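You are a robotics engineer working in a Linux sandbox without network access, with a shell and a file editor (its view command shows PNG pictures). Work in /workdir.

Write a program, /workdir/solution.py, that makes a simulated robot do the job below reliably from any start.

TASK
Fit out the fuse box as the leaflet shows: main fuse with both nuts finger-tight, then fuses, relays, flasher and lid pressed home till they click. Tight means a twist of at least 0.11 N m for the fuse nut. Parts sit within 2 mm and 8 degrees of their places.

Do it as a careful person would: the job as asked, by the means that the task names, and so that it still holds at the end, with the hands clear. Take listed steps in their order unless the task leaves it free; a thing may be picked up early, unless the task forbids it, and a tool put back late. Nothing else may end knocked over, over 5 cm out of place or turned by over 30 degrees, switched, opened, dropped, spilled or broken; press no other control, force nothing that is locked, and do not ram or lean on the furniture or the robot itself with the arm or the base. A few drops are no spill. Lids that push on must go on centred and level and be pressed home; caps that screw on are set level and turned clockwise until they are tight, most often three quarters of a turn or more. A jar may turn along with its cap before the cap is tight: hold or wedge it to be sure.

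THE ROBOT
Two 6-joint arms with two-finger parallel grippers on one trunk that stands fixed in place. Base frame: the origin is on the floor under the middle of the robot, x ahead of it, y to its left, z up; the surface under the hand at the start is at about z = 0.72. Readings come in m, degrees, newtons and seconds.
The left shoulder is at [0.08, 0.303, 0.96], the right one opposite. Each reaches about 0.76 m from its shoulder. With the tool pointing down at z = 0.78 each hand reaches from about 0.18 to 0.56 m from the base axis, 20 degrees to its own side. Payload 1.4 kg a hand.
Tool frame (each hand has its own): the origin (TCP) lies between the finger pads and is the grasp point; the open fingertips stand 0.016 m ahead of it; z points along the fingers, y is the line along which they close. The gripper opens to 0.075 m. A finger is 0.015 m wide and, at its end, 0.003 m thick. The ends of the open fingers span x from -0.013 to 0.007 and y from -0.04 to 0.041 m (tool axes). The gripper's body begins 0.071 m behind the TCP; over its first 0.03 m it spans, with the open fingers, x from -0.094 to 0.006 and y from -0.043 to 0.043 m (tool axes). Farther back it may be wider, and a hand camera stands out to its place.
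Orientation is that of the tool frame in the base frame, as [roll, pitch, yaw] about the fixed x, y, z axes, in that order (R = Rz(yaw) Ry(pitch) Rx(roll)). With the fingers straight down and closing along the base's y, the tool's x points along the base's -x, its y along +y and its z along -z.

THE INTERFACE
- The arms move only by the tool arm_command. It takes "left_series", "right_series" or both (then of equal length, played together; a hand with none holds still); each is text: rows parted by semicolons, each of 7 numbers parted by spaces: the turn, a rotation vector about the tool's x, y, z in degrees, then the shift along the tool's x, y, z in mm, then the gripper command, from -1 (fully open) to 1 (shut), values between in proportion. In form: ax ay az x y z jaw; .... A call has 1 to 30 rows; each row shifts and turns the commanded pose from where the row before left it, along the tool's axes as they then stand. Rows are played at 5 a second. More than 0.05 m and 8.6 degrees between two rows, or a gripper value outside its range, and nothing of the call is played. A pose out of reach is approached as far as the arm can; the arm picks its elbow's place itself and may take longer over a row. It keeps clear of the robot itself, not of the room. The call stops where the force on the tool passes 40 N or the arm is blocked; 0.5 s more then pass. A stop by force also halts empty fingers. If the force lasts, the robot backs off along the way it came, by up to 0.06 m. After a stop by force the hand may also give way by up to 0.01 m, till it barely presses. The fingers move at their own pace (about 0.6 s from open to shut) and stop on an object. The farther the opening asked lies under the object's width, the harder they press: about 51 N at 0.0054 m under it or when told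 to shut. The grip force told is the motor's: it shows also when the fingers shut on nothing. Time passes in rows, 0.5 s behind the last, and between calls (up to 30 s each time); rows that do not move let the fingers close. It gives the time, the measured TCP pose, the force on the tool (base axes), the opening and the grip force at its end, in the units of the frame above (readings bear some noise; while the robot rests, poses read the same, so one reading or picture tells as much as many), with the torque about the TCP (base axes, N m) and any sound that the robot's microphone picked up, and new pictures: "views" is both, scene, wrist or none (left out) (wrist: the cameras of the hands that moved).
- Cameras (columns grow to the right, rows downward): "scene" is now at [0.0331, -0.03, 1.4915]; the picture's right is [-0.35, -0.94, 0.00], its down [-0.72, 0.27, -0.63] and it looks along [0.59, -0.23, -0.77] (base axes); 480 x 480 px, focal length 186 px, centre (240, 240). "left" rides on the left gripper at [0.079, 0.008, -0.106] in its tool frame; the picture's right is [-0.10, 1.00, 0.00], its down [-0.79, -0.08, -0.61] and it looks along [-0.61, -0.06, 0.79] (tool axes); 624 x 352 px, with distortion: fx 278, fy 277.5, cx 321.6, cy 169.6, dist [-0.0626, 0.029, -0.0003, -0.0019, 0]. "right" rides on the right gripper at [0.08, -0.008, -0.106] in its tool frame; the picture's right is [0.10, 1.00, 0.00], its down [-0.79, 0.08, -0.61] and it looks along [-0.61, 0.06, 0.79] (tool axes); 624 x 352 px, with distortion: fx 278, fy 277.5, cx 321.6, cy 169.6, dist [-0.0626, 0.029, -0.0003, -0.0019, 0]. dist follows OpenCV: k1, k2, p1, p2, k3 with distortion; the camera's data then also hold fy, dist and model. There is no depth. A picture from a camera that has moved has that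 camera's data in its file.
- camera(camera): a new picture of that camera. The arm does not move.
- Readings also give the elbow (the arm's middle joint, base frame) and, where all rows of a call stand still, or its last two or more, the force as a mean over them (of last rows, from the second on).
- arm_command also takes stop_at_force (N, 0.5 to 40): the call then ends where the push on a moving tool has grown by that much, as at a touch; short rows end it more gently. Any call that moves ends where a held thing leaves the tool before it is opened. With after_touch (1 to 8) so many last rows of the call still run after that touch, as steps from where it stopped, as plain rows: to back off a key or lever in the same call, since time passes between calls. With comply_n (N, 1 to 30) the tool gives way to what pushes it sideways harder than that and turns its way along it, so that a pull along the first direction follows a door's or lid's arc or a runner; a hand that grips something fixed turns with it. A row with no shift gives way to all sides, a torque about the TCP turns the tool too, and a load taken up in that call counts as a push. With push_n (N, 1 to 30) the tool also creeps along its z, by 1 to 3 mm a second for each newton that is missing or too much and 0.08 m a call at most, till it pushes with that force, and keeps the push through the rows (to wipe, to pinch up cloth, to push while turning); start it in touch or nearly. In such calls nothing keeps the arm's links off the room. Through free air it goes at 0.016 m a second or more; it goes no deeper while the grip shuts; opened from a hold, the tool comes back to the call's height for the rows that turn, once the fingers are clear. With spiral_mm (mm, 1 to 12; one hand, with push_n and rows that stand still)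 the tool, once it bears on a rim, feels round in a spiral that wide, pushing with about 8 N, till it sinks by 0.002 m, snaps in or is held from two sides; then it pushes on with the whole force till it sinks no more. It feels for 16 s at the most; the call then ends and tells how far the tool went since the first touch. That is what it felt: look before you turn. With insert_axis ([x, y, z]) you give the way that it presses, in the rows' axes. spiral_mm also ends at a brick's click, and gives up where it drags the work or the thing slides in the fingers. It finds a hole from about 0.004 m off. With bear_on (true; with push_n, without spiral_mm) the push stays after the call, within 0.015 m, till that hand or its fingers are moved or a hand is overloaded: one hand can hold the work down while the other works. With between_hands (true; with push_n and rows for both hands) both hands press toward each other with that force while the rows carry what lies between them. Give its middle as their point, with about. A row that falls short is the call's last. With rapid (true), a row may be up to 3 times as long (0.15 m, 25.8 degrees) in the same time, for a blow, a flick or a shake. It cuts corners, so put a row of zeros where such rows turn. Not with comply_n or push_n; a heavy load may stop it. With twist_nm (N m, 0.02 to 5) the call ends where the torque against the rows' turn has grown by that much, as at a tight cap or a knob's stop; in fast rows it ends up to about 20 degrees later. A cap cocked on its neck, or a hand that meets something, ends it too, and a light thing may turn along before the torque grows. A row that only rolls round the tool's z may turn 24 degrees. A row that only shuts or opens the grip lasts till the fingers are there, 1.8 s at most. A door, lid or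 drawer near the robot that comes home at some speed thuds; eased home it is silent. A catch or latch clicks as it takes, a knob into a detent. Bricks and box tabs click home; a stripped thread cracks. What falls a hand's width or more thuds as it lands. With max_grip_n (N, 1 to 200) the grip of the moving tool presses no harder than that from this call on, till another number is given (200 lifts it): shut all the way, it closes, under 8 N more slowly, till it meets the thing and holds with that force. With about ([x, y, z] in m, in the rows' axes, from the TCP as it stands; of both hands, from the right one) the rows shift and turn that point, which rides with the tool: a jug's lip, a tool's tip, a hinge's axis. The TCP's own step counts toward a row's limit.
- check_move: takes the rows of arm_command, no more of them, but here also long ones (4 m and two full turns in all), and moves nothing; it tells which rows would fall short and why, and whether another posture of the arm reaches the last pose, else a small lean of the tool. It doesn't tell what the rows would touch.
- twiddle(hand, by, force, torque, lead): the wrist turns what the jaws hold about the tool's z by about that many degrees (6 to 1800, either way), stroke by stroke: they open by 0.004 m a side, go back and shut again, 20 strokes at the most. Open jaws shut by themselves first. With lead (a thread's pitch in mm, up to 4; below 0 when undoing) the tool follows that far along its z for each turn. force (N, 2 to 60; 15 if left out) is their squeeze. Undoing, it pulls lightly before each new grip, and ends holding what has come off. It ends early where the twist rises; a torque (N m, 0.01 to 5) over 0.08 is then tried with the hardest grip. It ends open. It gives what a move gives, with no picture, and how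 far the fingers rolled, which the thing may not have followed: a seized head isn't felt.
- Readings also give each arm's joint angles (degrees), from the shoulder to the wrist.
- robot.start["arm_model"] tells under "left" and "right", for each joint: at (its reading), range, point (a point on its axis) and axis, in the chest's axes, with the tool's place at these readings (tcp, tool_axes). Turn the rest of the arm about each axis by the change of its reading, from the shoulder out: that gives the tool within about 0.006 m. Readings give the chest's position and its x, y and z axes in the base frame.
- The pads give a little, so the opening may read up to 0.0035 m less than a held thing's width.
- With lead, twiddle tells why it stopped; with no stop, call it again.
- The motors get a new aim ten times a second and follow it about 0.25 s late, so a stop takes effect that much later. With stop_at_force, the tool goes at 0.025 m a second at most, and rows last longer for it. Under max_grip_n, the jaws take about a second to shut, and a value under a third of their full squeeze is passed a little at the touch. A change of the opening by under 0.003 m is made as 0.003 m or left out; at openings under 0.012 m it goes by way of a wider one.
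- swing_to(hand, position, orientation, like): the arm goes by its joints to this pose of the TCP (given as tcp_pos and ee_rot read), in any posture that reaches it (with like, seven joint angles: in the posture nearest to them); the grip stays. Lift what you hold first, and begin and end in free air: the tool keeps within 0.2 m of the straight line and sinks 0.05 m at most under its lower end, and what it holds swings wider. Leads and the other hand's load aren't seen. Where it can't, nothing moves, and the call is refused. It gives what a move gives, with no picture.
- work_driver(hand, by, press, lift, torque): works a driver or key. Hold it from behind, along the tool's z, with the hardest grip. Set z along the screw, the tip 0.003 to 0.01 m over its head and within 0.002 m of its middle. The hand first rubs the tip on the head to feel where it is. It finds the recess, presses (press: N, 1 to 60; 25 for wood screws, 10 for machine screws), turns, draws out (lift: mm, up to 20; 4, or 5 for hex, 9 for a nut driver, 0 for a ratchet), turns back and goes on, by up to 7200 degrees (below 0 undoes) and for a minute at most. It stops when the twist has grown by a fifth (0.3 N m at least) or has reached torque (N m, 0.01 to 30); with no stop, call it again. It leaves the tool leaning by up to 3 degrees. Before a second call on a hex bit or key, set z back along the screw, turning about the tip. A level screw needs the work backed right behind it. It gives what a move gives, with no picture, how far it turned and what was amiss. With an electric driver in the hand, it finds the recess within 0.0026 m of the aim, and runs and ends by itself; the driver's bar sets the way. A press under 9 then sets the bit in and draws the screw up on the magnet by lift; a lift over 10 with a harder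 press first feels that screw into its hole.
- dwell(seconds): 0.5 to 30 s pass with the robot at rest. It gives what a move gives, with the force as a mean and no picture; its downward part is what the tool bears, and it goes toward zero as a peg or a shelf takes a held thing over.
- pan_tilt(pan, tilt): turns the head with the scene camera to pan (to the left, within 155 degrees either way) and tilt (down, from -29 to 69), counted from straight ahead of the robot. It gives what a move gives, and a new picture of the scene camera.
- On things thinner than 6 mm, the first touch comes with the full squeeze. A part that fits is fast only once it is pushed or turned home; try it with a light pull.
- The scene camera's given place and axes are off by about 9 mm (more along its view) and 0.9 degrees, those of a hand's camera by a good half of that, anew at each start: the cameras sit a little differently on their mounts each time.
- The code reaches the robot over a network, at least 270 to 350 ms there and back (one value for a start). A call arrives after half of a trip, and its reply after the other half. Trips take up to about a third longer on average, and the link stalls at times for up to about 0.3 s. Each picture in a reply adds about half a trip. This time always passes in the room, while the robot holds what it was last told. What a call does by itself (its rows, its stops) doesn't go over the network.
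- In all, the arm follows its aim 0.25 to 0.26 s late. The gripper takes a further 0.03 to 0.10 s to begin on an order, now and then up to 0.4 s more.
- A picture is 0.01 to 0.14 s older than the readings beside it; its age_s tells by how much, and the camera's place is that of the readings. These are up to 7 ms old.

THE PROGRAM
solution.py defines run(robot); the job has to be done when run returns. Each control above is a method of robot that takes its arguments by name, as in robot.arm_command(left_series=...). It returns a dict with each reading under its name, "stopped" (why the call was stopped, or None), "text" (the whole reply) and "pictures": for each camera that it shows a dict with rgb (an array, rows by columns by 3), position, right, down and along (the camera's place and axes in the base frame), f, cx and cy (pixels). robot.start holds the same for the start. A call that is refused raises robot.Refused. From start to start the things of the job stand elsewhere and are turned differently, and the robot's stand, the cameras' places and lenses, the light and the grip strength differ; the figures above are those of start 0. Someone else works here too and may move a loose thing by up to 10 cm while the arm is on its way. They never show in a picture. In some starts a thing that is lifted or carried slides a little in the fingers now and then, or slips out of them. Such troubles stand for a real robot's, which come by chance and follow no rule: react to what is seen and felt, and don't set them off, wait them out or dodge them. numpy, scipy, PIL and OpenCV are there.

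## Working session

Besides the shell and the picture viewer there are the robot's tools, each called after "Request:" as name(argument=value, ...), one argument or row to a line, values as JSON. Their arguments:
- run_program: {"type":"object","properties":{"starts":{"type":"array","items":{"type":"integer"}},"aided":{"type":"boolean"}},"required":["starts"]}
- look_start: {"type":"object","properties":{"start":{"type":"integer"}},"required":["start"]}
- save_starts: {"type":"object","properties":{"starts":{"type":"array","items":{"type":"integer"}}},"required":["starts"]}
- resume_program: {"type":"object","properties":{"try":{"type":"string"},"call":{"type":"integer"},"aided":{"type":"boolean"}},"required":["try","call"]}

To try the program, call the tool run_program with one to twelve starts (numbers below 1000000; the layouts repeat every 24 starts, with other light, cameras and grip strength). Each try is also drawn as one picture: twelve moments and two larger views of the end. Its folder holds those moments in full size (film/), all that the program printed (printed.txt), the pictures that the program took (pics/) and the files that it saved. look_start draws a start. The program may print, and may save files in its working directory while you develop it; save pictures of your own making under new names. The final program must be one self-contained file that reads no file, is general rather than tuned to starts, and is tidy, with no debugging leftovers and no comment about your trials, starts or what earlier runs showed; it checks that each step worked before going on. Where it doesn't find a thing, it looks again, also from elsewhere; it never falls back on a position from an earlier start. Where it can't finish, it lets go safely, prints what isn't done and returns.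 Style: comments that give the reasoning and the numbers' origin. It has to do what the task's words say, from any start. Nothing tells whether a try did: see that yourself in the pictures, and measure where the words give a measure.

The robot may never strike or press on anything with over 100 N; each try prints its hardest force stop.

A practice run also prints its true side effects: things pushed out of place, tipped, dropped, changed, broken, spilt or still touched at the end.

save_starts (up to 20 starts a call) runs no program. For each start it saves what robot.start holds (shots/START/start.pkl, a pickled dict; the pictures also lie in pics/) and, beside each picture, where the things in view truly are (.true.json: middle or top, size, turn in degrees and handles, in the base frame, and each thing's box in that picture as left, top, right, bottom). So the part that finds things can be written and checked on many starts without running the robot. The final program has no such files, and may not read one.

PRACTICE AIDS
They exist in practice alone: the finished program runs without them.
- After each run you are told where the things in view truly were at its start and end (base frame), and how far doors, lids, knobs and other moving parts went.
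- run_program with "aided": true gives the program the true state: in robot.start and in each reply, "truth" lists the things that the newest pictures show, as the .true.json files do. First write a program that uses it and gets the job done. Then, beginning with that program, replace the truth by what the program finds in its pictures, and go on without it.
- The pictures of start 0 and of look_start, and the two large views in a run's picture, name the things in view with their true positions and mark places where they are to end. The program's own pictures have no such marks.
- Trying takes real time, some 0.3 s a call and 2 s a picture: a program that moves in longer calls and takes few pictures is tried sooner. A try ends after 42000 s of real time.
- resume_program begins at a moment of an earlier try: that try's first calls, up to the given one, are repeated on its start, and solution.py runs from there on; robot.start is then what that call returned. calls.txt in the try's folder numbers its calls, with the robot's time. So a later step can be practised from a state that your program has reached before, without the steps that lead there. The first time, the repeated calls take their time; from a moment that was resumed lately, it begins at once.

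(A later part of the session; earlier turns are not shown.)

```bash
cd /workdir && cat src/s1_geom.py src/s2_arm.py
```

```text
import copy
import functools
import itertools

import cv2
import numpy as np
from scipy.optimize import least_squares
from scipy.spatial import ConvexHull, cKDTree
from scipy.spatial.transform import Rotation

cv2.setNumThreads(1)
MM = 0.001
DEG = np.pi / 180
UP = np.array([0.0, 0.0, 1.0])
U6 = np.repeat([MM, DEG], 3)        # units of three shifts and three turns


class Trouble(Exception):
    """A step did not work out; the caller looks again and tries anew."""


# ---------------------------------------------------------------- geometry
# A pose is a 4 x 4 matrix.  Lengths are in metres, angles in radians.

def unit(v):
    return np.asarray(v, float) / np.linalg.norm(v)


def rot(v):
    """Rotation matrix of a rotation vector."""
    return cv2.Rodrigues(np.asarray(v, float))[0]


def rotvec(R):
    return Rotation.from_matrix(R).as_rotvec()


def pose(p=(0, 0, 0), R=None):
    T = np.eye(4)
    T[:3, 3] = p
    if R is not None:
        T[:3, :3] = R
    return T


def shift(x=0.0, y=0.0, z=0.0):
    return pose((x, y, z))


def turn(x=0.0, y=0.0, z=0.0):
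    return pose(R=rot((x, y, z)))


def inv(T):
    return pose(-T[:3, :3].T @ T[:3, 3], T[:3, :3].T)


def apply(T, points):
    return np.asarray(points, float) @ T[:3, :3].T + T[:3, 3]


def nudge(T, d):
    """T shifted by d[:3] and turned by d[3:], both along its own axes."""
    return T @ pose(d[:3], rot(d[3:]))


def between(A, B):
    """The six numbers that nudge A into B."""
    D = inv(A) @ B
    return np.r_[D[:3, 3], rotvec(D[:3, :3])]


def blend(A, B, s):
    return nudge(A, s * between(A, B))


def wrap(angle, period=2 * np.pi):
    return (angle + period / 2) % period - period / 2


def heading(v):
    return np.arctan2(v[1], v[0])


def poses(p, R):
    """A stack of poses."""
    T = np.zeros(np.broadcast_shapes(np.shape(p)[:-1], R.shape[:-2]) + (4, 4))
    T[..., :3, :3], T[..., :3, 3], T[..., 3, 3] = R, p, 1.0
    return T


def attitudes(yaw, lean=0.0, roll=0.0, side=0.0):
    """Tool orientations: fingers down, facing `yaw`, leaning forward by `lean` and to the left by
    `side`.  Without roll the camera is behind the fingers."""
    yaw, lean, roll, side = np.broadcast_arrays(yaw, lean, roll, side)
    R = Rotation.from_euler("ZYX", np.stack([yaw, -lean, side], -1))
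    return (R * Rotation.from_euler("YZ", np.stack([np.full(roll.shape, np.pi), roll], -1))).as_matrix()


def combinations(*values):
    """Every combination of the values, as one flat array for each argument."""
    return [a.ravel() for a in np.meshgrid(*values, indexing="ij")]


def cuboid(low, high):
    return np.array(list(itertools.product(*zip(low, high))), float)


def fill(corners, spacing):
    """Points on the faces of a body whose eight corners are ordered as those of `cuboid`."""
    corners = np.reshape(corners, (2, 2, 2, 3))
    shares = [np.linspace(0, 1, int(np.linalg.norm(np.diff(corners, axis=k), axis=-1).max() / spacing) + 2) for k in range(3)]
    a, b, c = combinations(*shares)
    skin = (a % 1) * (b % 1) * (c % 1) == 0
    return np.einsum("in,jn,kn,ijkd->nd", *[np.array([1 - s[skin], s[skin]]) for s in (a, b, c)], corners)


def grid(xs, ys, z=0.0):
    X, Y = np.meshgrid(xs, ys, indexing="ij")
    return np.stack([X, Y, np.full_like(X, z)], -1)


# ---------------------------------------------------------------- pictures

class View:
    """One picture and the pose of its camera (x right, y down, z along the view)."""

    def __init__(self, picture):
        self.rgb = np.ascontiguousarray(picture["rgb"])
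        axes = np.array([picture["right"], picture["down"], picture["along"]], float).T
        self.T = pose(picture["position"], Rotation.from_matrix(axes).as_matrix())
        self.K = np.array([[picture["f"], 0, picture["cx"]],
                           [0, picture.get("fy", picture["f"]), picture["cy"]], [0, 0, 1.0]])
        self.dist = np.array(picture.get("dist", np.zeros(5)), float)
        self.free = self.outside([])        # 0 where a gripper hides the scene

    @property
    def centre(self):
        return self.T[:3, 3]

    def pixels(self, P):
        """Pixels of points that are given in the camera's axes."""
        z = np.maximum(P[..., 2], 1e-4)
        x, y = P[..., 0] / z, P[..., 1] / z
        k1, k2, p1, p2, k3 = self.dist.tolist()
        (fx, _, cx), (_, fy, cy), _ = self.K.tolist()
        r = np.minimum(x * x + y * y, 4.0)
        g = 1 + r * (k1 + r * (k2 + r * k3))
        u = x * g + 2 * p1 * x * y + p2 * (r + 2 * x * x)
        v = y * g + p1 * (r + 2 * y * y) + 2 * p2 * x * y
        return np.stack([fx * u + cx, fy * v + cy], -1)

    def project(self, P):
        return self.pixels((np.asarray(P, float) - self.centre) @ self.T[:3, :3])

    def rays(self, uv):
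        uv = np.asarray(uv, float)
        n = cv2.undistortPointsIter(uv.reshape(-1, 1, 2), self.K, self.dist, None, None, (3, 20, 1e-9))
        n = n.reshape(uv.shape)
        return np.concatenate([n, np.ones_like(n[..., :1])], -1) @ self.T[:3, :3].T

    def on_level(self, uv, z):
        d = self.rays(uv)
        return self.centre + d * ((z - self.centre[2]) / d[..., 2])[..., None]

    def sample(self, uv, image=None, zero=0):
        """Interpolated values, less `zero`, at a two-dimensional array of pixels; 0 outside the picture."""
        uv = np.clip(uv, -1e4, 1e4).astype(np.float32)
        values = cv2.remap(self.rgb if image is None else image, uv[..., 0], uv[..., 1], cv2.INTER_LINEAR, borderValue=zero)
        return values.astype(np.float32) - zero

    def colour(self, uv, name):
        """How surely the pixels have a colour, from -1 to 1, once `classify` has worked that out."""
        return self.sample(uv, self.colours[name], 128) / 127

    def masked(self, mask):
        """A copy in which all outside the mask counts as unseen."""
        view = copy.copy(self)
        view.free = self.free * mask
        view.colours = {name: np.where(mask, image, np.uint8(128)) for name, image in self.colours.items()}
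        return view

    def outside(self, bodies, margin=0):
        """A mask of the pixels that show none of the convex bodies, each given by its points."""
        mask = np.ones(self.rgb.shape[:2], np.uint8)
        for points in bodies:
            P = (points - self.centre) @ self.T[:3, :3]
            P = P[P[:, 2] > 0.25 * np.linalg.norm(P, axis=1)]        # the rest is far out of the picture
            if len(P):
                hull = cv2.convexHull(self.pixels(P).round().astype(np.int32))
                cv2.fillConvexPoly(mask, hull, 0)
                cv2.polylines(mask, [hull], True, 0, max(1, 2 * margin))
        return mask


# ---------------------------------------------------------------- the arms

JOINTS = [0, 1, 3, 4, 5, 6]        # the third of the seven readings is a dummy
FULL_OPENING = 0.075
TIP = 16 * MM                      # the fingertips, ahead of the TCP
# Joint stiffness (N m / rad), from force readings against the joints' lag when pressing on the bench.
STIFFNESS = np.array([80.0, 80.0, 80.0, 10.0, 10.0, 10.0])
# Lag at which a joint breaks loose from its friction: first guesses, refined as the arm moves.
FRICTION = np.array([0.6, 1.7, 1.1, 1.3, 1.1, 0.9]) * DEG
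STRETCHED = 22 * DEG               # the controller straightens the elbow to about 18 degrees
BENT = 36 * DEG                    # a straighter elbow leaves little room for corrections


def finger_solids(opening):
    """The two fingers as four convex bodies in the tool frame.

    A finger, measured with the other hand's camera, is a wedge: 13 x 3 mm at the tip, its edge
    away from the camera sloping back at 47 degrees, 7 mm thick 30 mm up and 22 mm at its root.
    """
    tip = [(6, 0, 16), (-7, 0, 16), (6, 3, 16), (-7, 3, 16)]
    waist = [(4.5, 0, -14), (-40, 0, -14), (4.5, 7, -14), (-40, 7, -14)]
    root = [(2, 0, -66), (-94, 0, -55), (2, 22, -66), (-94, 22, -55)]
    return [(np.array(a + b) * MM + [0, opening / 2, 0]) * [1, side, 1]
            for side in (1, -1) for a, b in ((tip, waist), (waist, root))]


GRIPPER_BODY = cuboid((-0.094, -0.05, -0.10), (0.006, 0.05, -0.062))


@functools.lru_cache(maxsize=64)
def gripper_points(opening):
    """Points of the gripper and the wrist, and the distance that each must keep from things."""
    fingers = finger_solids(opening)
    groups = [(fill(fingers[k], 3 * MM), 0.0) for k in (0, 2)] + [(fill(fingers[k], 10 * MM), 4.0) for k in (1, 3)]
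    groups += [(fill(GRIPPER_BODY, 14 * MM), 6.0),
               (np.linspace((-0.01, 0, -0.115), (0.07, 0, -0.115), 7), 14.0),    # the camera's stalk
               ([(0.086, 0, -0.114)], 24.0),                                     # the camera
               ([(-0.044, 0, z) for z in (-0.125, -0.15, -0.17, -0.2, -0.24)], 48.0)]
    return (np.vstack([points for points, _ in groups]).astype(np.float32),
            np.concatenate([np.full(len(points), radius * MM, np.float32) for points, radius in groups]))


class Hand:
    """One arm with its gripper and camera.

    Joint values `q` are always motor readings.  `tool(q)` is where the tool truly is: it adds the
    joint errors found by `calibrate`.  The command is tracked as joint values too, since friction
    and stiffness belong to the joints.
    """

    def __init__(self, robot, side):
        self.robot, self.side = robot, side
        start, model = robot.start, robot.start["arm_model"][side]
        chest = np.array(start["chest position"], float)
        self.q_start = np.array(model["at"])[JOINTS] * DEG
        self.limits = np.array(model["range"])[JOINTS] * DEG
        self.points = np.array(model["point"])[JOINTS] + chest
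        self.axes = np.array([unit(model["axis"][j]) for j in JOINTS])
        self.twists = np.zeros((6, 4, 4))
        self.twists[:, :3, :3], self.twists[:, :3, 3] = np.cross(np.eye(3), self.axes[:, None]), np.cross(self.points, self.axes)
        axes = Rotation.from_matrix(np.array(model["tool_axes"]).T).as_matrix()
        self.tool_start = pose(model["tcp"] + chest, axes)
        self.shoulder, hinge, elbow, pitch, yaw, _ = self.points
        wrist = yaw + self.axes[4] * ((pitch - yaw) @ self.axes[4])     # where the last two axes meet
        self.wrist = apply(inv(self.tool_start), wrist)
        self.hinge = np.linalg.norm((hinge - self.shoulder)[:2]) + 1j * (hinge - self.shoulder)[2]
        self.links = np.linalg.norm([elbow - hinge, pitch - elbow, wrist - pitch], axis=1)
        self.signs = np.sign(self.angles(self.forward(self.q_start + 0.01)) - self.angles(self.tool_start))
        self.zeros = self.q_start - self.signs * self.angles(self.tool_start)
        self.edge = {1: FRICTION.copy(), -1: FRICTION.copy()}
        self.jaw = -1.0
        self.load, self.grip = None, None       # the part that is held, and its pose in the tool frame
        self.heard = ""
        self.box = None                         # the box as this hand's camera last had it
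        self.adrift = False
        self.read(start)
        self.command = self.q.copy()
        self.eye_drawn = inv(self.forward(self.q)) @ View(start["pictures"][side]).T
        self.set_errors(np.zeros(17))
        self.sightings = []

    # -- kinematics

    def chain(self, q):
        """Tool poses by the arm's model, and their Jacobians (joints by rows; shift, then turn)."""
        angles = (q - self.q_start)[..., None, None]
        M = np.eye(4) + np.sin(angles) * self.twists + (1 - np.cos(angles)) * (self.twists @ self.twists)
        for j in range(1, 6):
            M[..., j, :, :] = M[..., j - 1, :, :] @ M[..., j, :, :]
        T = M[..., 5, :, :] @ self.tool_start
        axes, points = ((M[..., :3, :3] @ vectors[..., None])[..., 0] for vectors in (self.axes, self.points))
        return T, np.concatenate([np.cross(axes, T[..., None, :3, 3] - points - M[..., :3, 3]), axes], -1)

    def forward(self, q):
        return self.chain(q)[0]

    def droop(self, q):
        """How far the joints give under the arm's weight: 0.44 degrees at the shoulder and 0.68 at the
        wrist for a level link; the wrist's yaw has 0.17 of play to each side."""
        _, lift, bend, wrist, yaw, _ = np.moveaxis((q - self.zeros) * self.signs, -1, 0)
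        level = np.cos(lift - bend + wrist)
        shoulder = np.cos(lift) + 0.6 * np.cos(lift - bend) + 0.25 * level
        none = np.zeros_like(level)
        return np.stack([none, -0.44 * shoulder, none, -0.68 * level * np.cos(yaw), -0.17 * np.tanh(10 * np.sin(yaw)), none], -1) * DEG * self.signs

    def slip(self, q):
        """True joint angles less the readings.  Besides a fixed offset and the droop there is a share
        that acts like a shift and a tilt of the arm's foot, up to 8.6 degrees in any joint.  Form and
        figures were fitted to pictures of the box from some hundred postures."""
        T, J = self.chain(q)
        wanted = J[..., :3] @ (self.foot + np.cross(self.tilt, T[..., :3, 3] - self.shoulder))[..., None] + J[..., 3:] @ self.tilt[:, None]
        share = np.linalg.solve(J @ np.swapaxes(J, -1, -2) + 0.008 ** 2 * np.eye(6), wanted)[..., 0]
        return self.offsets + self.droop(q) + share / np.maximum(1, np.abs(share).max(-1, keepdims=True) / (8.6 * DEG))

    def tool(self, q=None):
        q = self.q if q is None else np.asarray(q)
        return self.forward(q + self.slip(q))

    def set_errors(self, errors):
        """Errors of the six joints, of the camera's place (6) and of the arm's foot (3 shifts, 2 tilts).

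        The same fit gives their means, and shows that the large errors of the wrist come with others
        that keep the tool near its place: 4.2 mm of the foot for a degree of pitch, and 0.3 degrees of
        the first joint for one of yaw.
        """
        self.errors = errors
        self.offsets = errors[:6] + [0.3 * errors[4], 0.09 * DEG, 0.2 * DEG, 0, 0, 0]
        self.eye = nudge(self.eye_drawn, errors[6:12])
        self.foot = errors[12:15] + (np.array([4.2, 0, -0.6]) * errors[3] / DEG + [1.3, 0, -1.4]) * MM
        self.tilt = np.array([errors[15], errors[16] - 0.89 * DEG, 0])

    def angles(self, T):
        """The arm's six angles for tool poses T, each up to a sign and a constant; NaN if too far.

        Shoulder, elbow and wrist pitch work in one upright plane, in which a point is written as a
        complex number: reach + i height.
        """
        wrist = T[..., :3, :3] @ self.wrist + T[..., :3, 3] - self.shoulder
        swing = np.arctan2(wrist[..., 1], wrist[..., 0])
        flat = (T[..., 0, :3] + 1j * T[..., 1, :3]) * np.exp(-1j * swing)[..., None]
        x, y, z = np.moveaxis(flat.real + 1j * T[..., 2, :3], -1, 0)
        z = z / np.abs(z)
        upper, fore, short = self.links
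        span = np.hypot(wrist[..., 0], wrist[..., 1]) + 1j * wrist[..., 2] - short * z - self.hinge
        cosine = (np.abs(span) ** 2 - upper ** 2 - fore ** 2) / (2 * upper * fore)
        bend = np.arccos(np.where(np.abs(cosine) < 1, cosine, np.nan))
        lift = np.angle(span) + np.arctan2(fore * np.sin(bend), upper + fore * np.cos(bend))
        return np.stack([swing, lift, bend, wrap(np.angle(z) - lift + bend), np.arcsin(flat.imag[..., 2].clip(-1, 1)),
                         np.arctan2((y / z).imag, -(x / z).imag)], -1)

    def postures(self, T, elbow=BENT, margin=4 * DEG):
        """Readings at which the tool is truly at the poses T; NaN where the arm cannot take them."""
        true = self.angles(T) * self.signs + self.zeros
        q = true - self.offsets
        near = ((q > self.limits[:, 0] - 5 * DEG) & (q < self.limits[:, 1] + 5 * DEG)).all(-1)
        for _ in range(5 * near.any()):
            q[near] = true[near] - self.slip(q[near])
        fine = near & ((q > self.limits[:, 0] + margin) & (q < self.limits[:, 1] - margin)).all(-1) & (q[..., 2] > elbow)
        return np.where(fine[..., None], q, np.nan)

    def solve(self, T, elbow=STRETCHED, margin=2 * DEG):
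        q = self.postures(T, elbow, margin)
        if np.isnan(q[0]):
            raise Trouble("out of the %s arm's reach" % self.side)
        return q

    # -- readings

    def read(self, reply):
        """Takes the state from a reply.  The joints come in tenths of a degree, and the tool's
        position in tenths of a millimetre; together they give the joints more finely."""
        name = self.side + "_"
        q = np.array(reply[name + "joint angles"], float)[JOINTS] * DEG
        R = Rotation.from_euler("xyz", reply[name + "ee_rot"], degrees=True).as_matrix()
        self.reading = pose(reply[name + "tcp_pos"], R)
        T, J = self.chain(q)
        weights = np.array([6e3] * 3 + [2e3] * 9)
        error = np.r_[self.reading[:3, 3] - T[:3, 3], rotvec(R @ T[:3, :3].T), np.zeros(6)]
        self.q = q + np.linalg.lstsq(np.vstack([J.T, np.eye(6)]) * weights[:, None], error * weights, rcond=None)[0]
        self.opening = reply[name + "opening"]
        self.grip_force = reply[name + "gripper_force"]
        self.force = np.array(reply.get(name + "mean force", reply[name + "contact_force"]), float)
        self.moment = np.array(reply[name + "moment"], float)
        self.reply = reply

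    def holding(self):
        """Whether the part is still between the fingers.  The pads give by up to 3.5 mm."""
        return self.load is not None and self.opening > 2 * self.load.kind.half.min() - 3.5 * MM

    def check_load(self):
        if not self.holding():
            raise Trouble("the %s slipped from the fingers" % self.load.name)

    def view(self, picture=None):
        """A picture of this hand's camera (a new one if none is given) with its true pose."""
        view = View(picture or self.robot.camera(camera=self.side)["pictures"][self.side])
        view.q, view.opening, view.tool, view.hand = self.q.copy(), self.opening, self.tool(), self
        view.T = view.tool @ self.eye
        margin = 2 if len(self.sightings) > 8 else 16        # pixels; the camera's mount is some 5 mm off at first
        view.free = view.outside([apply(view.tool, body) for body in finger_solids(self.opening) + [fill(GRIPPER_BODY, 0.02)]], margin)
        keep_view(view)  #DBG
        return view

    # -- moving

    def rows(self, commands):
        """Rows for arm_command that pass through the given joint commands."""
        rows, last = [], self.command
        for q in commands:
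            step = between(self.forward(last), self.forward(q))
            parts = int(max(np.linalg.norm(step[:3]) / 0.045, np.linalg.norm(step[3:]) / (7.8 * DEG))) + 1
            for k in range(parts):
                d = between(*(self.forward(last + (q - last) * (k + i) / parts) for i in (0, 1)))
                rows.append(" ".join("%.4f" % v for v in (*d[3:] / DEG, *d[:3] / MM, self.jaw)))
            last = q
        return rows

    def send(self, rows, **options):
        reply = self.robot.arm_command(**{self.side + "_series": ";".join(rows)}, **options)
        self.take(reply)
        return reply

    def take(self, reply):
        self.read(reply)
        self.heard += " ".join(line for line in reply["text"].splitlines() if line.startswith("heard"))
        trace(self, reply)  #DBG

    def play(self, commands, **options):
        """Commands the joints as given.  Returns whether all of it was played."""
        if self.adrift:
            self.rebase()
        rows = self.rows(commands)
        for first in range(0, len(rows), 30):
            reply = self.send(rows[first:first + 30], **options)
            if reply["stopped"] or "out of reach" in reply["text"]:
                self.rebase()
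                return False
        self.command = np.array(commands[-1])
        return True

    def rebase(self):
        """After a stop or a built-in routine the command is unknown: sets it to where the arm is."""
        angles = Rotation.from_matrix(self.reading[:3, :3]).as_euler("xyz", degrees=True)
        self.command = self.q.copy()
        try:
            self.take(self.robot.swing_to(hand=self.side, position=self.reading[:3, 3].tolist(),
                                          orientation=angles.tolist(), like=self.reply[self.side + "_joint angles"]))
            self.adrift = False
        except self.robot.Refused:      # too near the robot's body: tried again before the next move
            log("rebase refused")  #DBG
            self.adrift = True

    def lead(self, direction):
        return np.where(direction > 0, self.edge[1], -self.edge[-1]) * np.abs(direction)

    def learn(self, missed, way, gain):
        """A joint that fell short has more friction than was thought, one that overshot has less."""
        for j in np.flatnonzero(way):
            edge = self.edge[int(way[j])]
            edge[j] = np.clip(edge[j] + gain[j] * np.clip(missed[j] * way[j], -0.6 * DEG, 0.6 * DEG), 0.1 * DEG, FRICTION[j] + 1.5 * DEG)

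    def must_play(self, commands, **options):
        if not self.play(commands, **options):
            raise Trouble("the %s arm was stopped: %s" % (self.side, self.reply["stopped"]))

    def follow(self, path, learn=True, push=0.0, **options):
        """Moves the joints along `path`.  A joint only turns while its command leads it by its
        friction lag, so that lead is added on the way and taken off at the end."""
        at, way, commands = self.q.copy(), np.zeros(6), []
        for q in path:
            moving = np.abs(q - at) > 0.04 * DEG
            way = np.where(moving, np.sign(q - at), way)
            if not commands:
                commands.append(at + 0.8 * self.lead(way))
            at = np.where(moving, q, at)
            commands.append(at + self.lead(way) - push * self.lever((0, 0, TIP))[:, 2] / STIFFNESS)
        self.must_play(commands + commands[-1:] * 2 + [at], **options)
        if learn:
            self.learn(at - self.q, way, np.full(6, 0.6))

    def kick(self, step, **options):
        """A small step of the joints.  A lead that lasts for only one row moves a joint by 0.3 of what
        it has beyond the friction, which gives finer steps than stick and slip otherwise allow."""
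        start, way = self.q.copy(), np.sign(step)
        short = np.abs(step) < 0.35 * DEG
        held = start + np.where(short, 0, step + self.lead(way))
        peak = held + np.where(short, step / 0.3 + self.lead(way) + 0.2 * DEG * way, 0)
        self.must_play([held] * (0 if short.all() else 2) + [peak, start + step], **options)
        self.learn(start + step - self.q, way, np.where(short, 1.0, 0.5))

    def line(self, T, step=15 * MM, start=None):
        """Joint path that takes the tool straight to T."""
        A = self.tool(start)
        d = between(A, T)
        count = int(max(np.linalg.norm(d[:3]) / step, np.linalg.norm(d[3:]) / (5 * DEG))) + 1
        return [self.solve(nudge(A, d * k / count), STRETCHED - 4 * DEG, DEG) for k in range(1, count + 1)]

    def arc(self, goal, start=None):
        """Joint path that turns all joints evenly, in steps of about a row."""
        q = self.q if start is None else start
        count = int(np.abs((goal - q) / [4, 4, 4, 5, 6, 7]).max() / DEG) + 1
        return [q + (goal - q) * k / count for k in range(1, count + 1)]

    def go(self, T, step=15 * MM, **options):
        self.follow(self.line(T, step), **options)

    def lever(self, point):
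        """How `point` of the tool moves with each joint (by rows)."""
        T, J = self.chain(self.q + self.slip(self.q))
        return J[:, :3] + np.cross(J[:, 3:], T[:3, :3] @ point)

    def settle(self, T, point=(0, 0, TIP), within=0.5 * MM, angle=0.7 * DEG, scale=(1, 1, 1), tries=10):
        """Brings `point` of the tool onto its place in the pose T; returns the distance left.

        T may be a function that tells the pose from a new picture.  The wrist is left alone once it
        is within `angle`, and the large joints make up for it.  `scale` weighs the error along the
        base's axes.
        """
        options = {"views": "wrist"} if callable(T) else {}
        if callable(T):
            self.play([self.command], **options)
        for attempt in range(tries + 1):
            goal = T(self.view(self.reply["pictures"][self.side])) if callable(T) else T
            error = apply(goal, point) - apply(self.tool(), point)
            left, step = np.linalg.norm(error * scale), self.solve(goal) - self.q
            step[3:] *= np.abs(step[3:]) > angle * np.array([1, 0.7, 0.7]) * (1 + 0.15 * attempt)
            if (left < within * (1 + 0.1 * attempt) and not step[3:].any()) or attempt == tries:
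                log('settled', attempt, error / MM)  #DBG
                return left
            J = self.lever(point)
            step[:3] = np.linalg.solve(J[:3] @ J[:3].T + 1e-4 * np.eye(3), J[:3] @ (error - step[3:] @ J[3:]))
            step[:3] *= np.linalg.norm(J[:3] * scale, axis=1) * np.abs(step[:3]) > 0.45 * within
            self.kick(step, **options)

    def dip(self, distance, force):
        """Lowers the tool by `distance` and on until it bears with about `force`.  The shoulder alone does
        it: a way that is known exactly, since the other joints stay stuck."""
        down = -self.lever((0, 0, TIP))[1, 2] * np.eye(6)[1]
        start = self.q + 0.9 * self.lead(np.sign(down))
        extra = distance * down / (down @ down) + force * down / STIFFNESS + 0.1 * self.lead(np.sign(down))
        self.play([start + extra * k / 4 for k in range(5)] + [start + extra] * 2 + [self.q.copy()])

    def press(self, T, point, force, rise=5, hold=3):
        """Moves `point` of the tool straight to its place in T and pushes on with `force`, then eases off.

        Each joint is commanded beyond its place by just the torque that this force asks of it.  A
        plain command beyond the contact would push askew and let the soft wrist fold.
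        """
        goal = self.solve(T, STRETCHED - 4 * DEG, DEG)
        torque = self.lever(point) @ force
        way = np.where(np.abs(goal - self.q) > 0.12 * DEG, np.sign(goal - self.q), 0)
        start = self.q + 0.9 * self.lead(way)
        peak = goal + 0.9 * self.lead(way) + torque / STIFFNESS
        self.play([start + (peak - start) * k / rise for k in range(rise + 1)] + [peak] * hold)
        return self.force

    def ease(self):
        self.play([(self.command + self.q) / 2, self.q.copy()])

    def set_opening(self, opening):
        """Opens or closes the fingers to a width, with the arm at rest."""
        self.jaw = float(np.clip(1 - 2 * opening / FULL_OPENING, -1, 1))
        self.play([self.command] * 3)
```

```bash
cd /workdir && cat src/s3_box.py src/s3k_kinds.py
```

```text
# ---------------------------------------------------------------- the fuse box
# Box frame: origin in the middle of the top, x to the back (the blade fuses are in front), y to the
# left.  All figures were measured on a mosaic of hand-camera pictures of the top.

BOX_HALF = np.array([67.5, 95.0]) * MM
BOX_HEIGHT = 28 * MM
# The white print: centre of brightness x, y, middle x, y, size x, y and amount of white (mm, mm2).
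MARKS = np.array(
    [(23.97, 70.16, 23.5, 70.1, 10.8, 22.0, 105), (24.43, 23.09, 23.5, 23.1, 10.8, 21.2, 95),
     (24.17, -23.89, 23.5, -23.9, 10.8, 22.0, 107), (23.71, -70.47, 23.7, -69.7, 5.0, 27.3, 63),
     (-12.36, 74.46, -12.3, 74.3, 6.4, 14.2, 38), (-12.40, 36.23, -12.3, 36.3, 6.4, 14.4, 38),
     (-16.34, -42.46, -16.3, -42.8, 5.8, 36.3, 106)]
    + [(x, y, -60.3, 70 - 20 * k, 6.6, 4.8 if white < 20 else 9.2, white) for k, (x, y, white) in enumerate(
        [(-60.48, 69.84, 27), (-60.44, 49.80, 27), (-60.36, 29.97, 29), (-60.43, 9.79, 27),
         (-60.29, -10.05, 30), (-60.37, -30.19, 29), (-60.21, -49.81, 17), (-60.32, -69.87, 30)])])
MARK_POINTS = np.c_[MARKS[:, :2] * MM, np.zeros(len(MARKS))]
STUDS = np.array([(0.5, -18.0, 0.0), (0.5, -68.0, 0.0)]) * MM
STUD_TOP = 19 * MM
CASE = brick((-71, -98.5, -28), (71, 98.5, 0), None)
FLANGES = brick((-60, -119, -28), (60, 119, -24), None)
BOLTS = [prism(5.5, -24, -20, None, 8, at) for at in itertools.product((-45, 45), (-110, 110))]
POSTS = [prism(4, 0, STUD_TOP / MM, None, 8, stud[:2] / MM) for stud in STUDS]
# A wooden parts block is mounted beside the box.  Behind them stands the leaflet, leaning back by 36 degrees.
BLOCK = brick((-74, -359, -28), (94, -151, -12), None)
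LEAFLET = brick((0, -210, 0), (60, 210, 330), None)
LEAFLET_LEAN = turn(y=36 * DEG)
NEIGHBOUR = brick((-100, 530, -28), (400, 1000, 50), None)        # the things of another job


def sketch_box(xs, ys):
    """The box's top as a grey picture over a grid of the box frame."""
    P = grid(xs, ys)[..., :2]
    image = np.where((np.abs(P) < BOX_HALF).all(-1), 0.0, 0.35)
    for _, _, x, y, dx, dy, white in MARKS:
        image[(np.abs(P / MM - (x, y)) < (dx / 2, dy / 2)).all(-1)] = white / (dx * dy)
    return image.astype(np.float32)


def best_matches(image, draw, yaws, count=1, valid=None):
    """Correlates `image` with the templates draw(yaw); returns (score, yaw, row, column) peaks."""
    scores = []
    for yaw in yaws:
        template = draw(yaw)
        pad = [(n // 2, n // 2) for n in template.shape[:2]] + [(0, 0)] * (image.ndim - 2)
        scores.append(cv2.matchTemplate(np.pad(image, pad), template, cv2.TM_CCORR) / np.linalg.norm(template))
    scores, peaks = np.array(scores), []
    for _ in range(count):
        k, row, column = np.unravel_index(scores.argmax(), scores.shape)
        peaks.append((scores[k, row, column], yaws[k], row, column))
        scores[:, max(0, row - 20):row + 20, max(0, column - 20):column + 20] = -np.inf
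    return peaks


def box_candidates(view, bench):
    """Likely box poses in a head picture: a dark slab with the brown parts block on its right."""
    cell = 4 * MM
    xs, ys = np.arange(0.2, 0.9, cell), np.arange(-0.7, 0.7, cell)
    uv = view.project(grid(xs, ys, bench + 0.02))
    logs = np.log(view.sample(uv) + 8)
    planes = np.dstack([logs.mean(2), 2 * (logs[..., 0] - logs[..., 2])])
    planes -= np.median(planes[40:110, 90:260], axis=(0, 1))
    planes = np.clip(planes, -0.8, 0.8) * view.sample(uv, view.free)[..., None]

    def draw(yaw):
        P = np.abs(apply(turn(z=-yaw), grid(*[np.arange(-90, 91) * cell] * 2))[..., None, :2] - [(0, 0), (0.01, -0.255)])
        box, block = ((P[..., k, :] < half).all(-1) for k, half in enumerate((BOX_HALF, (0.084, 0.104))))
        around = (P[..., 0, :] < BOX_HALF + 0.04).all(-1) & ~box
        return (box[..., None] * [-1, -0.7] + around[..., None] * [0.6, 0.4] + block[..., None] * [0, 0.6]).astype(np.float32)

    peaks = best_matches(planes.astype(np.float32), draw, np.arange(-60, 61, 4) * DEG, 3)
    return [shift(xs[row], ys[column], bench + BOX_HEIGHT) @ turn(z=yaw) for _, yaw, row, column in peaks]


def search_marks(view, box):
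    """The box's pose as this view has it, searched up to 70 mm and 14 degrees around `box`."""
    cell = 1.5 * MM
    xs, ys = np.arange(-100, 101) * cell, np.arange(-120, 121) * cell
    best = None
    for rise in (-0.015, 0.0, 0.015):
        uv = view.project(apply(box, grid(xs, ys, rise)))
        grey, free = view.sample(uv).min(-1), view.sample(uv, view.free)
        ground = cv2.morphologyEx(cv2.GaussianBlur(grey, (0, 0), 0.7), cv2.MORPH_OPEN, np.ones((11, 11)))
        dark = ground < np.percentile(grey[60:140, 70:170], 30) * 1.5 + 5
        marks = cv2.GaussianBlur(np.clip((grey - ground) / (ground + 30), 0, 1.5) * dark * free, (0, 0), 1.5)
        top = cv2.GaussianBlur(sketch_box(xs[50:-50], ys[50:-50]) * (np.abs(grid(xs[50:-50], ys[50:-50])[..., :2]) < BOX_HALF).all(-1),
                               (0, 0), 1.5)
        top -= cv2.GaussianBlur(top, (0, 0), 6)
        middle = (top.shape[1] // 2, top.shape[0] // 2)
        peak = best_matches(marks, lambda yaw: cv2.warpAffine(top, cv2.getRotationMatrix2D(middle, yaw / DEG, 1), top.shape[::-1]),
                            np.arange(-14, 15, 2) * DEG)[0]
        if best is None or peak[0] > best[0]:
            best = peak[0], box @ shift(xs[peak[2]], ys[peak[3]], rise) @ turn(z=peak[1])
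    return best[1]


def measure_marks(view, box, free, margin):
    """Centres of brightness of the marks that lie in plain sight: their numbers and pixels.

    Blur does not move such a centre.  A mark that is partly covered shows too little or too much
    white, compared with the others, and is left out.
    """
    found = []
    for k, (_, _, x, y, dx, dy, white) in enumerate(MARKS):
        xs, ys = (c + np.arange(-n, n + 1) * 0.4 for c, n in ((x, int((dx / 2 + margin) / 0.4)), (y, int((dy / 2 + margin) / 0.4))))
        P = grid(xs * MM, ys * MM)
        uv = view.project(apply(box, P))
        if view.sample(uv, free).min() < 1:
            continue
        grey = view.sample(uv).min(-1)
        ground = np.percentile(np.r_[grey[0], grey[-1], grey[:, 0], grey[:, -1]], 40)
        weight = np.clip(grey - ground - 0.08 * (grey.max() - ground), 0, None)
        if grey.max() > 1.25 * ground + 8:
            centre = (P * weight[..., None]).sum((0, 1)) / weight.sum()
            found.append((k, weight.sum() / white, *view.project(apply(box, centre))))
    found = np.array(found).reshape(-1, 4)
    if len(found):
        found = found[np.abs(np.log(found[:, 1] / np.median(found[:, 1]))) < 0.45]
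    return found[:, 0].astype(int), found[:, 2:]


def sight_box(view, box, covers=(), loose=False):
    """The box's pose as this view has it, starting from `box`; None if too few marks fit.

    `covers` are convex bodies in the box frame that may hide marks.  With `loose` the start is
    taken to be rough in all six degrees of freedom; otherwise height and tilt are trusted more.
    """
    prior = np.array([20, 20, 20, 100, 100, 100] if loose else [4, 4, 1.0, 5, 5, 15]) * MM
    d = np.zeros(6)
    for margin in (4.0, 3.5, 3.0, 2.8, 2.8) if loose else (3.3, 2.8, 2.8):
        seen = nudge(box, d)
        free = view.free * view.outside([apply(seen, body) for body in [post.corners for post in POSTS] + list(covers)])
        marks, uv = measure_marks(view, seen, free, margin)
        if len(marks) < 2:
            return None
        fit = least_squares(lambda x: np.r_[(view.project(apply(nudge(box, x * prior), MARK_POINTS[marks])) - uv).ravel() / 0.3, x],
                            d / prior, loss="soft_l1", max_nfev=15)
        d = fit.x * prior
    good = np.linalg.norm(fit.fun[:-6].reshape(-1, 2), axis=1) < 2.5
    view.marks = marks[good], uv[good]
    if good.sum() < max(7 if loose else 2, 0.6 * len(marks)):
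        return None
    return nudge(box, d)


# ---------------------------------------------------------------- the parts
# A part's frame has its origin in the middle of its body; when it is fitted, its axes are the box's,
# and its head points up.  Sizes were measured with the hand cameras.

X, Y, Z = np.eye(3)
# The flat of a finger near its tip, in the tool frame.
PAD = np.array([(x, 0, 16 - s) for s in np.arange(0, 26, 0.5) for x in np.arange(6, -7.1 - 1.1 * s, -0.5)]) * MM


class Grip:
    """A way to hold a part: closing along `across` from the side `up`, with the tool leaning by `lean`.

    The fingers reach `depth` under the part's face.  They are centred on it, or else they leave
    `out` of its head free for the other hand.  `G` is the tool's pose in the part's frame.
    """

    def __init__(self, kind, up, across, lean, depth, out=None):
        self.touch = depth > np.ptp(kind.body.corners @ up) - 0.5 * MM      # the fingertips go down to the bench
        if kind.name == "main" and up[2] > 0.5 and abs(across[1]) > 0.5:
            depth = min(depth, 10.5 * MM)                                    # or to the main fuse's tabs
        self.up, self.lean, self.depth, self.out = up, lean, depth, out
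        corners = kind.shape.corners if abs(across[2]) > 0.5 else kind.body.corners
        low, high = (corners @ across).min(), (corners @ across).max()
        self.width = high - low
        R = rot((0, -lean, 0))
        pad = PAD @ R.T
        sunk = depth - pad[:, 2].max()
        touching = pad[pad[:, 2] + sunk > 0, 0]
        along = -touching.mean() if out is None else kind.half[2] - out - touching.max()
        face = pose(up * (kind.body.corners @ up).max() + across * (low + high) / 2, np.array([np.cross(up, across), across, -up]).T)
        self.G = face @ pose((along, 0, sunk), R)


class Kind:
    """A sort of part.

    ups    directions that can point up when it lies, one of each set that looks alike
    depth  how far below its head the fingers hold it when they fit it (mm)
    entry  how far above its seat it first meets the box (mm)
    turns  how many turns about its z fit its seat
    """

    def __init__(self, name, solids, ups, depth, entry, turns=2):
        self.name, self.shape, self.ups = name, Shape(solids, name == "flasher"), np.array(ups, float)
        self.body, self.colour = solids[0], solids[0].colour
        self.opaque = Shape(solids[:1], False) if name == "lid" else self.shape
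        self.half = self.body.corners.max(0)
        self.depth, self.entry = depth * MM, entry * MM
        self.turns = np.array([turn(z=2 * np.pi * k / turns) for k in range(turns)])
        self.flat = name in ("nut", "main", "lid")        # fitted as it lies; the others lie on their side

    def resting(self, up, x, y, yaw, level):
        """Poses on a level surface; `yaw` is the heading of the head, or else of the part's x."""
        ahead = X if abs(up[2]) > 0.5 else Z
        R = Rotation.from_rotvec(np.multiply.outer(yaw, UP)).as_matrix() @ np.array([ahead, np.cross(up, ahead), up])
        corners = self.body.corners if self.name == "blade" else self.shape.corners        # it stands only in a slot
        return poses(np.stack(np.broadcast_arrays(x, y, level - (corners @ up).min()), -1), R)

    def up(self, T):
        """The direction of the part that points up at the pose T."""
        if self.name == "flasher" and abs(T[2, 2]) < 0.7:
            return unit(T[2, :3] * (1, 1, 0))
        normals = self.body.planes[:, :3]
        return normals[(normals @ T[2, :3]).argmax()].round(6)

    def acrosses(self, up):
        """The directions along which the fingers can close, coming from `up`."""
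        if abs(up[2]) < 0.5:
            lines = [Z] if self.name == "nut" else [np.cross(Z, up), Z]
        elif self.name == "nut":
            lines = [rot((0, 0, k * 60 * DEG)) @ Y for k in range(3)]
        else:
            lines = [Y, X]
        return [sign * line for line in lines for sign in (1, -1)]

    def deepest(self, up):
        """How deep the fingers go for a part that lies on the bench."""
        height = np.ptp(self.shape.corners @ up)
        return self.depth if up[2] > 0.5 else height if height < 8 * MM else min(height - 2 * MM, 21 * MM)

    def top_grips(self):
        """Grips for fitting it."""
        return [Grip(self, Z, across, lean * DEG, self.depth) for across in self.acrosses(Z) for lean in (0, 10, 20, 30, 40, 48, -15, -30)]

    def side_grips(self, up):
        """Grips for offering it to the other hand."""
        out = min(self.depth + 2.5 * MM, 1.22 * self.half[2])
        return [Grip(self, up, np.cross(Z, up), lean * DEG, self.deepest(up), out) for lean in (0, -15, -30, 12)]

    def any_grips(self, up):
        """Grips for moving it."""
        return [Grip(self, up, across, lean * DEG, self.deepest(up) * share)
                for across in self.acrosses(up) for lean in (0, 15, 30, 40, 50, -20, -40) for share in (1.0, 0.7)]


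def centred(size, colour, at=(0, 0, 0)):
    return brick(np.array(at) - np.array(size) / 2, np.array(at) + np.array(size) / 2, colour)


def blade(colour):
    pins = [centred((5.2, 0.7, 6.5), "neutral", (x, 0, -9.4)) for x in (-4.65, 4.65)]
    return Kind("blade", [centred((19.1, 5.1, 12.3), colour)] + pins, [Y, X, -Z, Z], 7, 6.5)


def cartridge(colour):
    return Kind("cartridge", [centred((12, 14, 22), colour)], [X, Y, Z], 6, 12.5)


def relay(colour):
    pins = [centred((0.8, 6.3, 11), "warm", (8.4, 0, -18))]
    pins += [centred((6.3, 0.8, 11), "warm", (x, y, -18)) for x, y in ((0, 8.4), (0, -8.4), (-8.0, 0))]
    return Kind("relay", [centred((28, 28, 25), colour)] + pins, [-Y, -Z, Z], 11, 11, turns=1)


KINDS = {**{colour + " blade": blade(colour) for colour in ("red", "blue", "yellow", "green", "warm")},
         **{colour + " cartridge": cartridge(colour) for colour in ("pink", "green")},
         **{colour + " relay": relay(colour) for colour in ("neutral", "blue")},
         "flasher": Kind("flasher", [prism(14, -10, 13, "neutral"), prism(14, -13, -10, "black")]
                         + [centred((6.3, 0.8, 11), "warm", (0, y, -18.5)) for y in (-5, 5)], [Y, -Z, Z], 11, 11),
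         "nut": Kind("nut", [prism(7.5, -5, 5, "neutral", 6)], [Z, Y], 10, 14.2, turns=24),
         "main": Kind("main", [centred((18, 26, 12), "neutral")] + [centred((16, 21, 1.5), "warm", (0, y, -5.25)) for y in (-23.5, 23.5)],
                      [Z, -Z, X], 12, 16),
         "lid": Kind("lid", [centred((12, 50, 16), "dark"), brick((-71, -98.5, -51), (71, 98.5, -8), None)], [Z], 16, 5)}


class Part:
    """One part of the job.  `seat` is its pose in the box frame when it is fitted."""

    def __init__(self, name, kind, x, y, z, black=None):
        self.name, self.kind, self.seat = name, KINDS[kind], shift(x * MM, y * MM, z * MM)
        self.black = black      # what tells it from a grey or black part of like shape
        self.T = None           # where it was last seen
        self.turned = 0.0       # how far a nut has been screwed on
        self.fitted = self.done = self.doubted = False


def parts_list():
    """The parts in the order of the leaflet."""
    blades = [("10 A", "red"), ("15 A", "blue"), ("20 A", "yellow"), ("10 A", "red"),
              ("30 A", "green"), ("15 A", "blue"), ("5 A", "warm"), ("20 A", "yellow")]
    return [Part("main fuse", "main", 0.5, -43, 9.3), Part("left nut", "nut", 0.5, -18, 9.8), Part("right nut", "nut", 0.5, -68, 9.8),
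            Part("30 A cartridge", "pink cartridge", 0.6, 74, -1.5), Part("40 A cartridge", "green cartridge", 0.6, 36, -1.5),
            Part("horn relay", "neutral relay", 43.5, 70.1, 12.5, True), Part("fan relay", "blue relay", 43.5, 23.1, 12.5),
            Part("pump relay", "neutral relay", 43.5, -23.9, 12.5, False), Part("flasher", "flasher", 43.5, -70, 13, False),
            *[Part("%s fuse of slot %d" % (rating, k + 1), colour + " blade", -43.4, 70 - 20 * k, 6.15)
              for k, (rating, colour) in enumerate(blades)],
            Part("lid", "lid", 0, 0, 46)]
```

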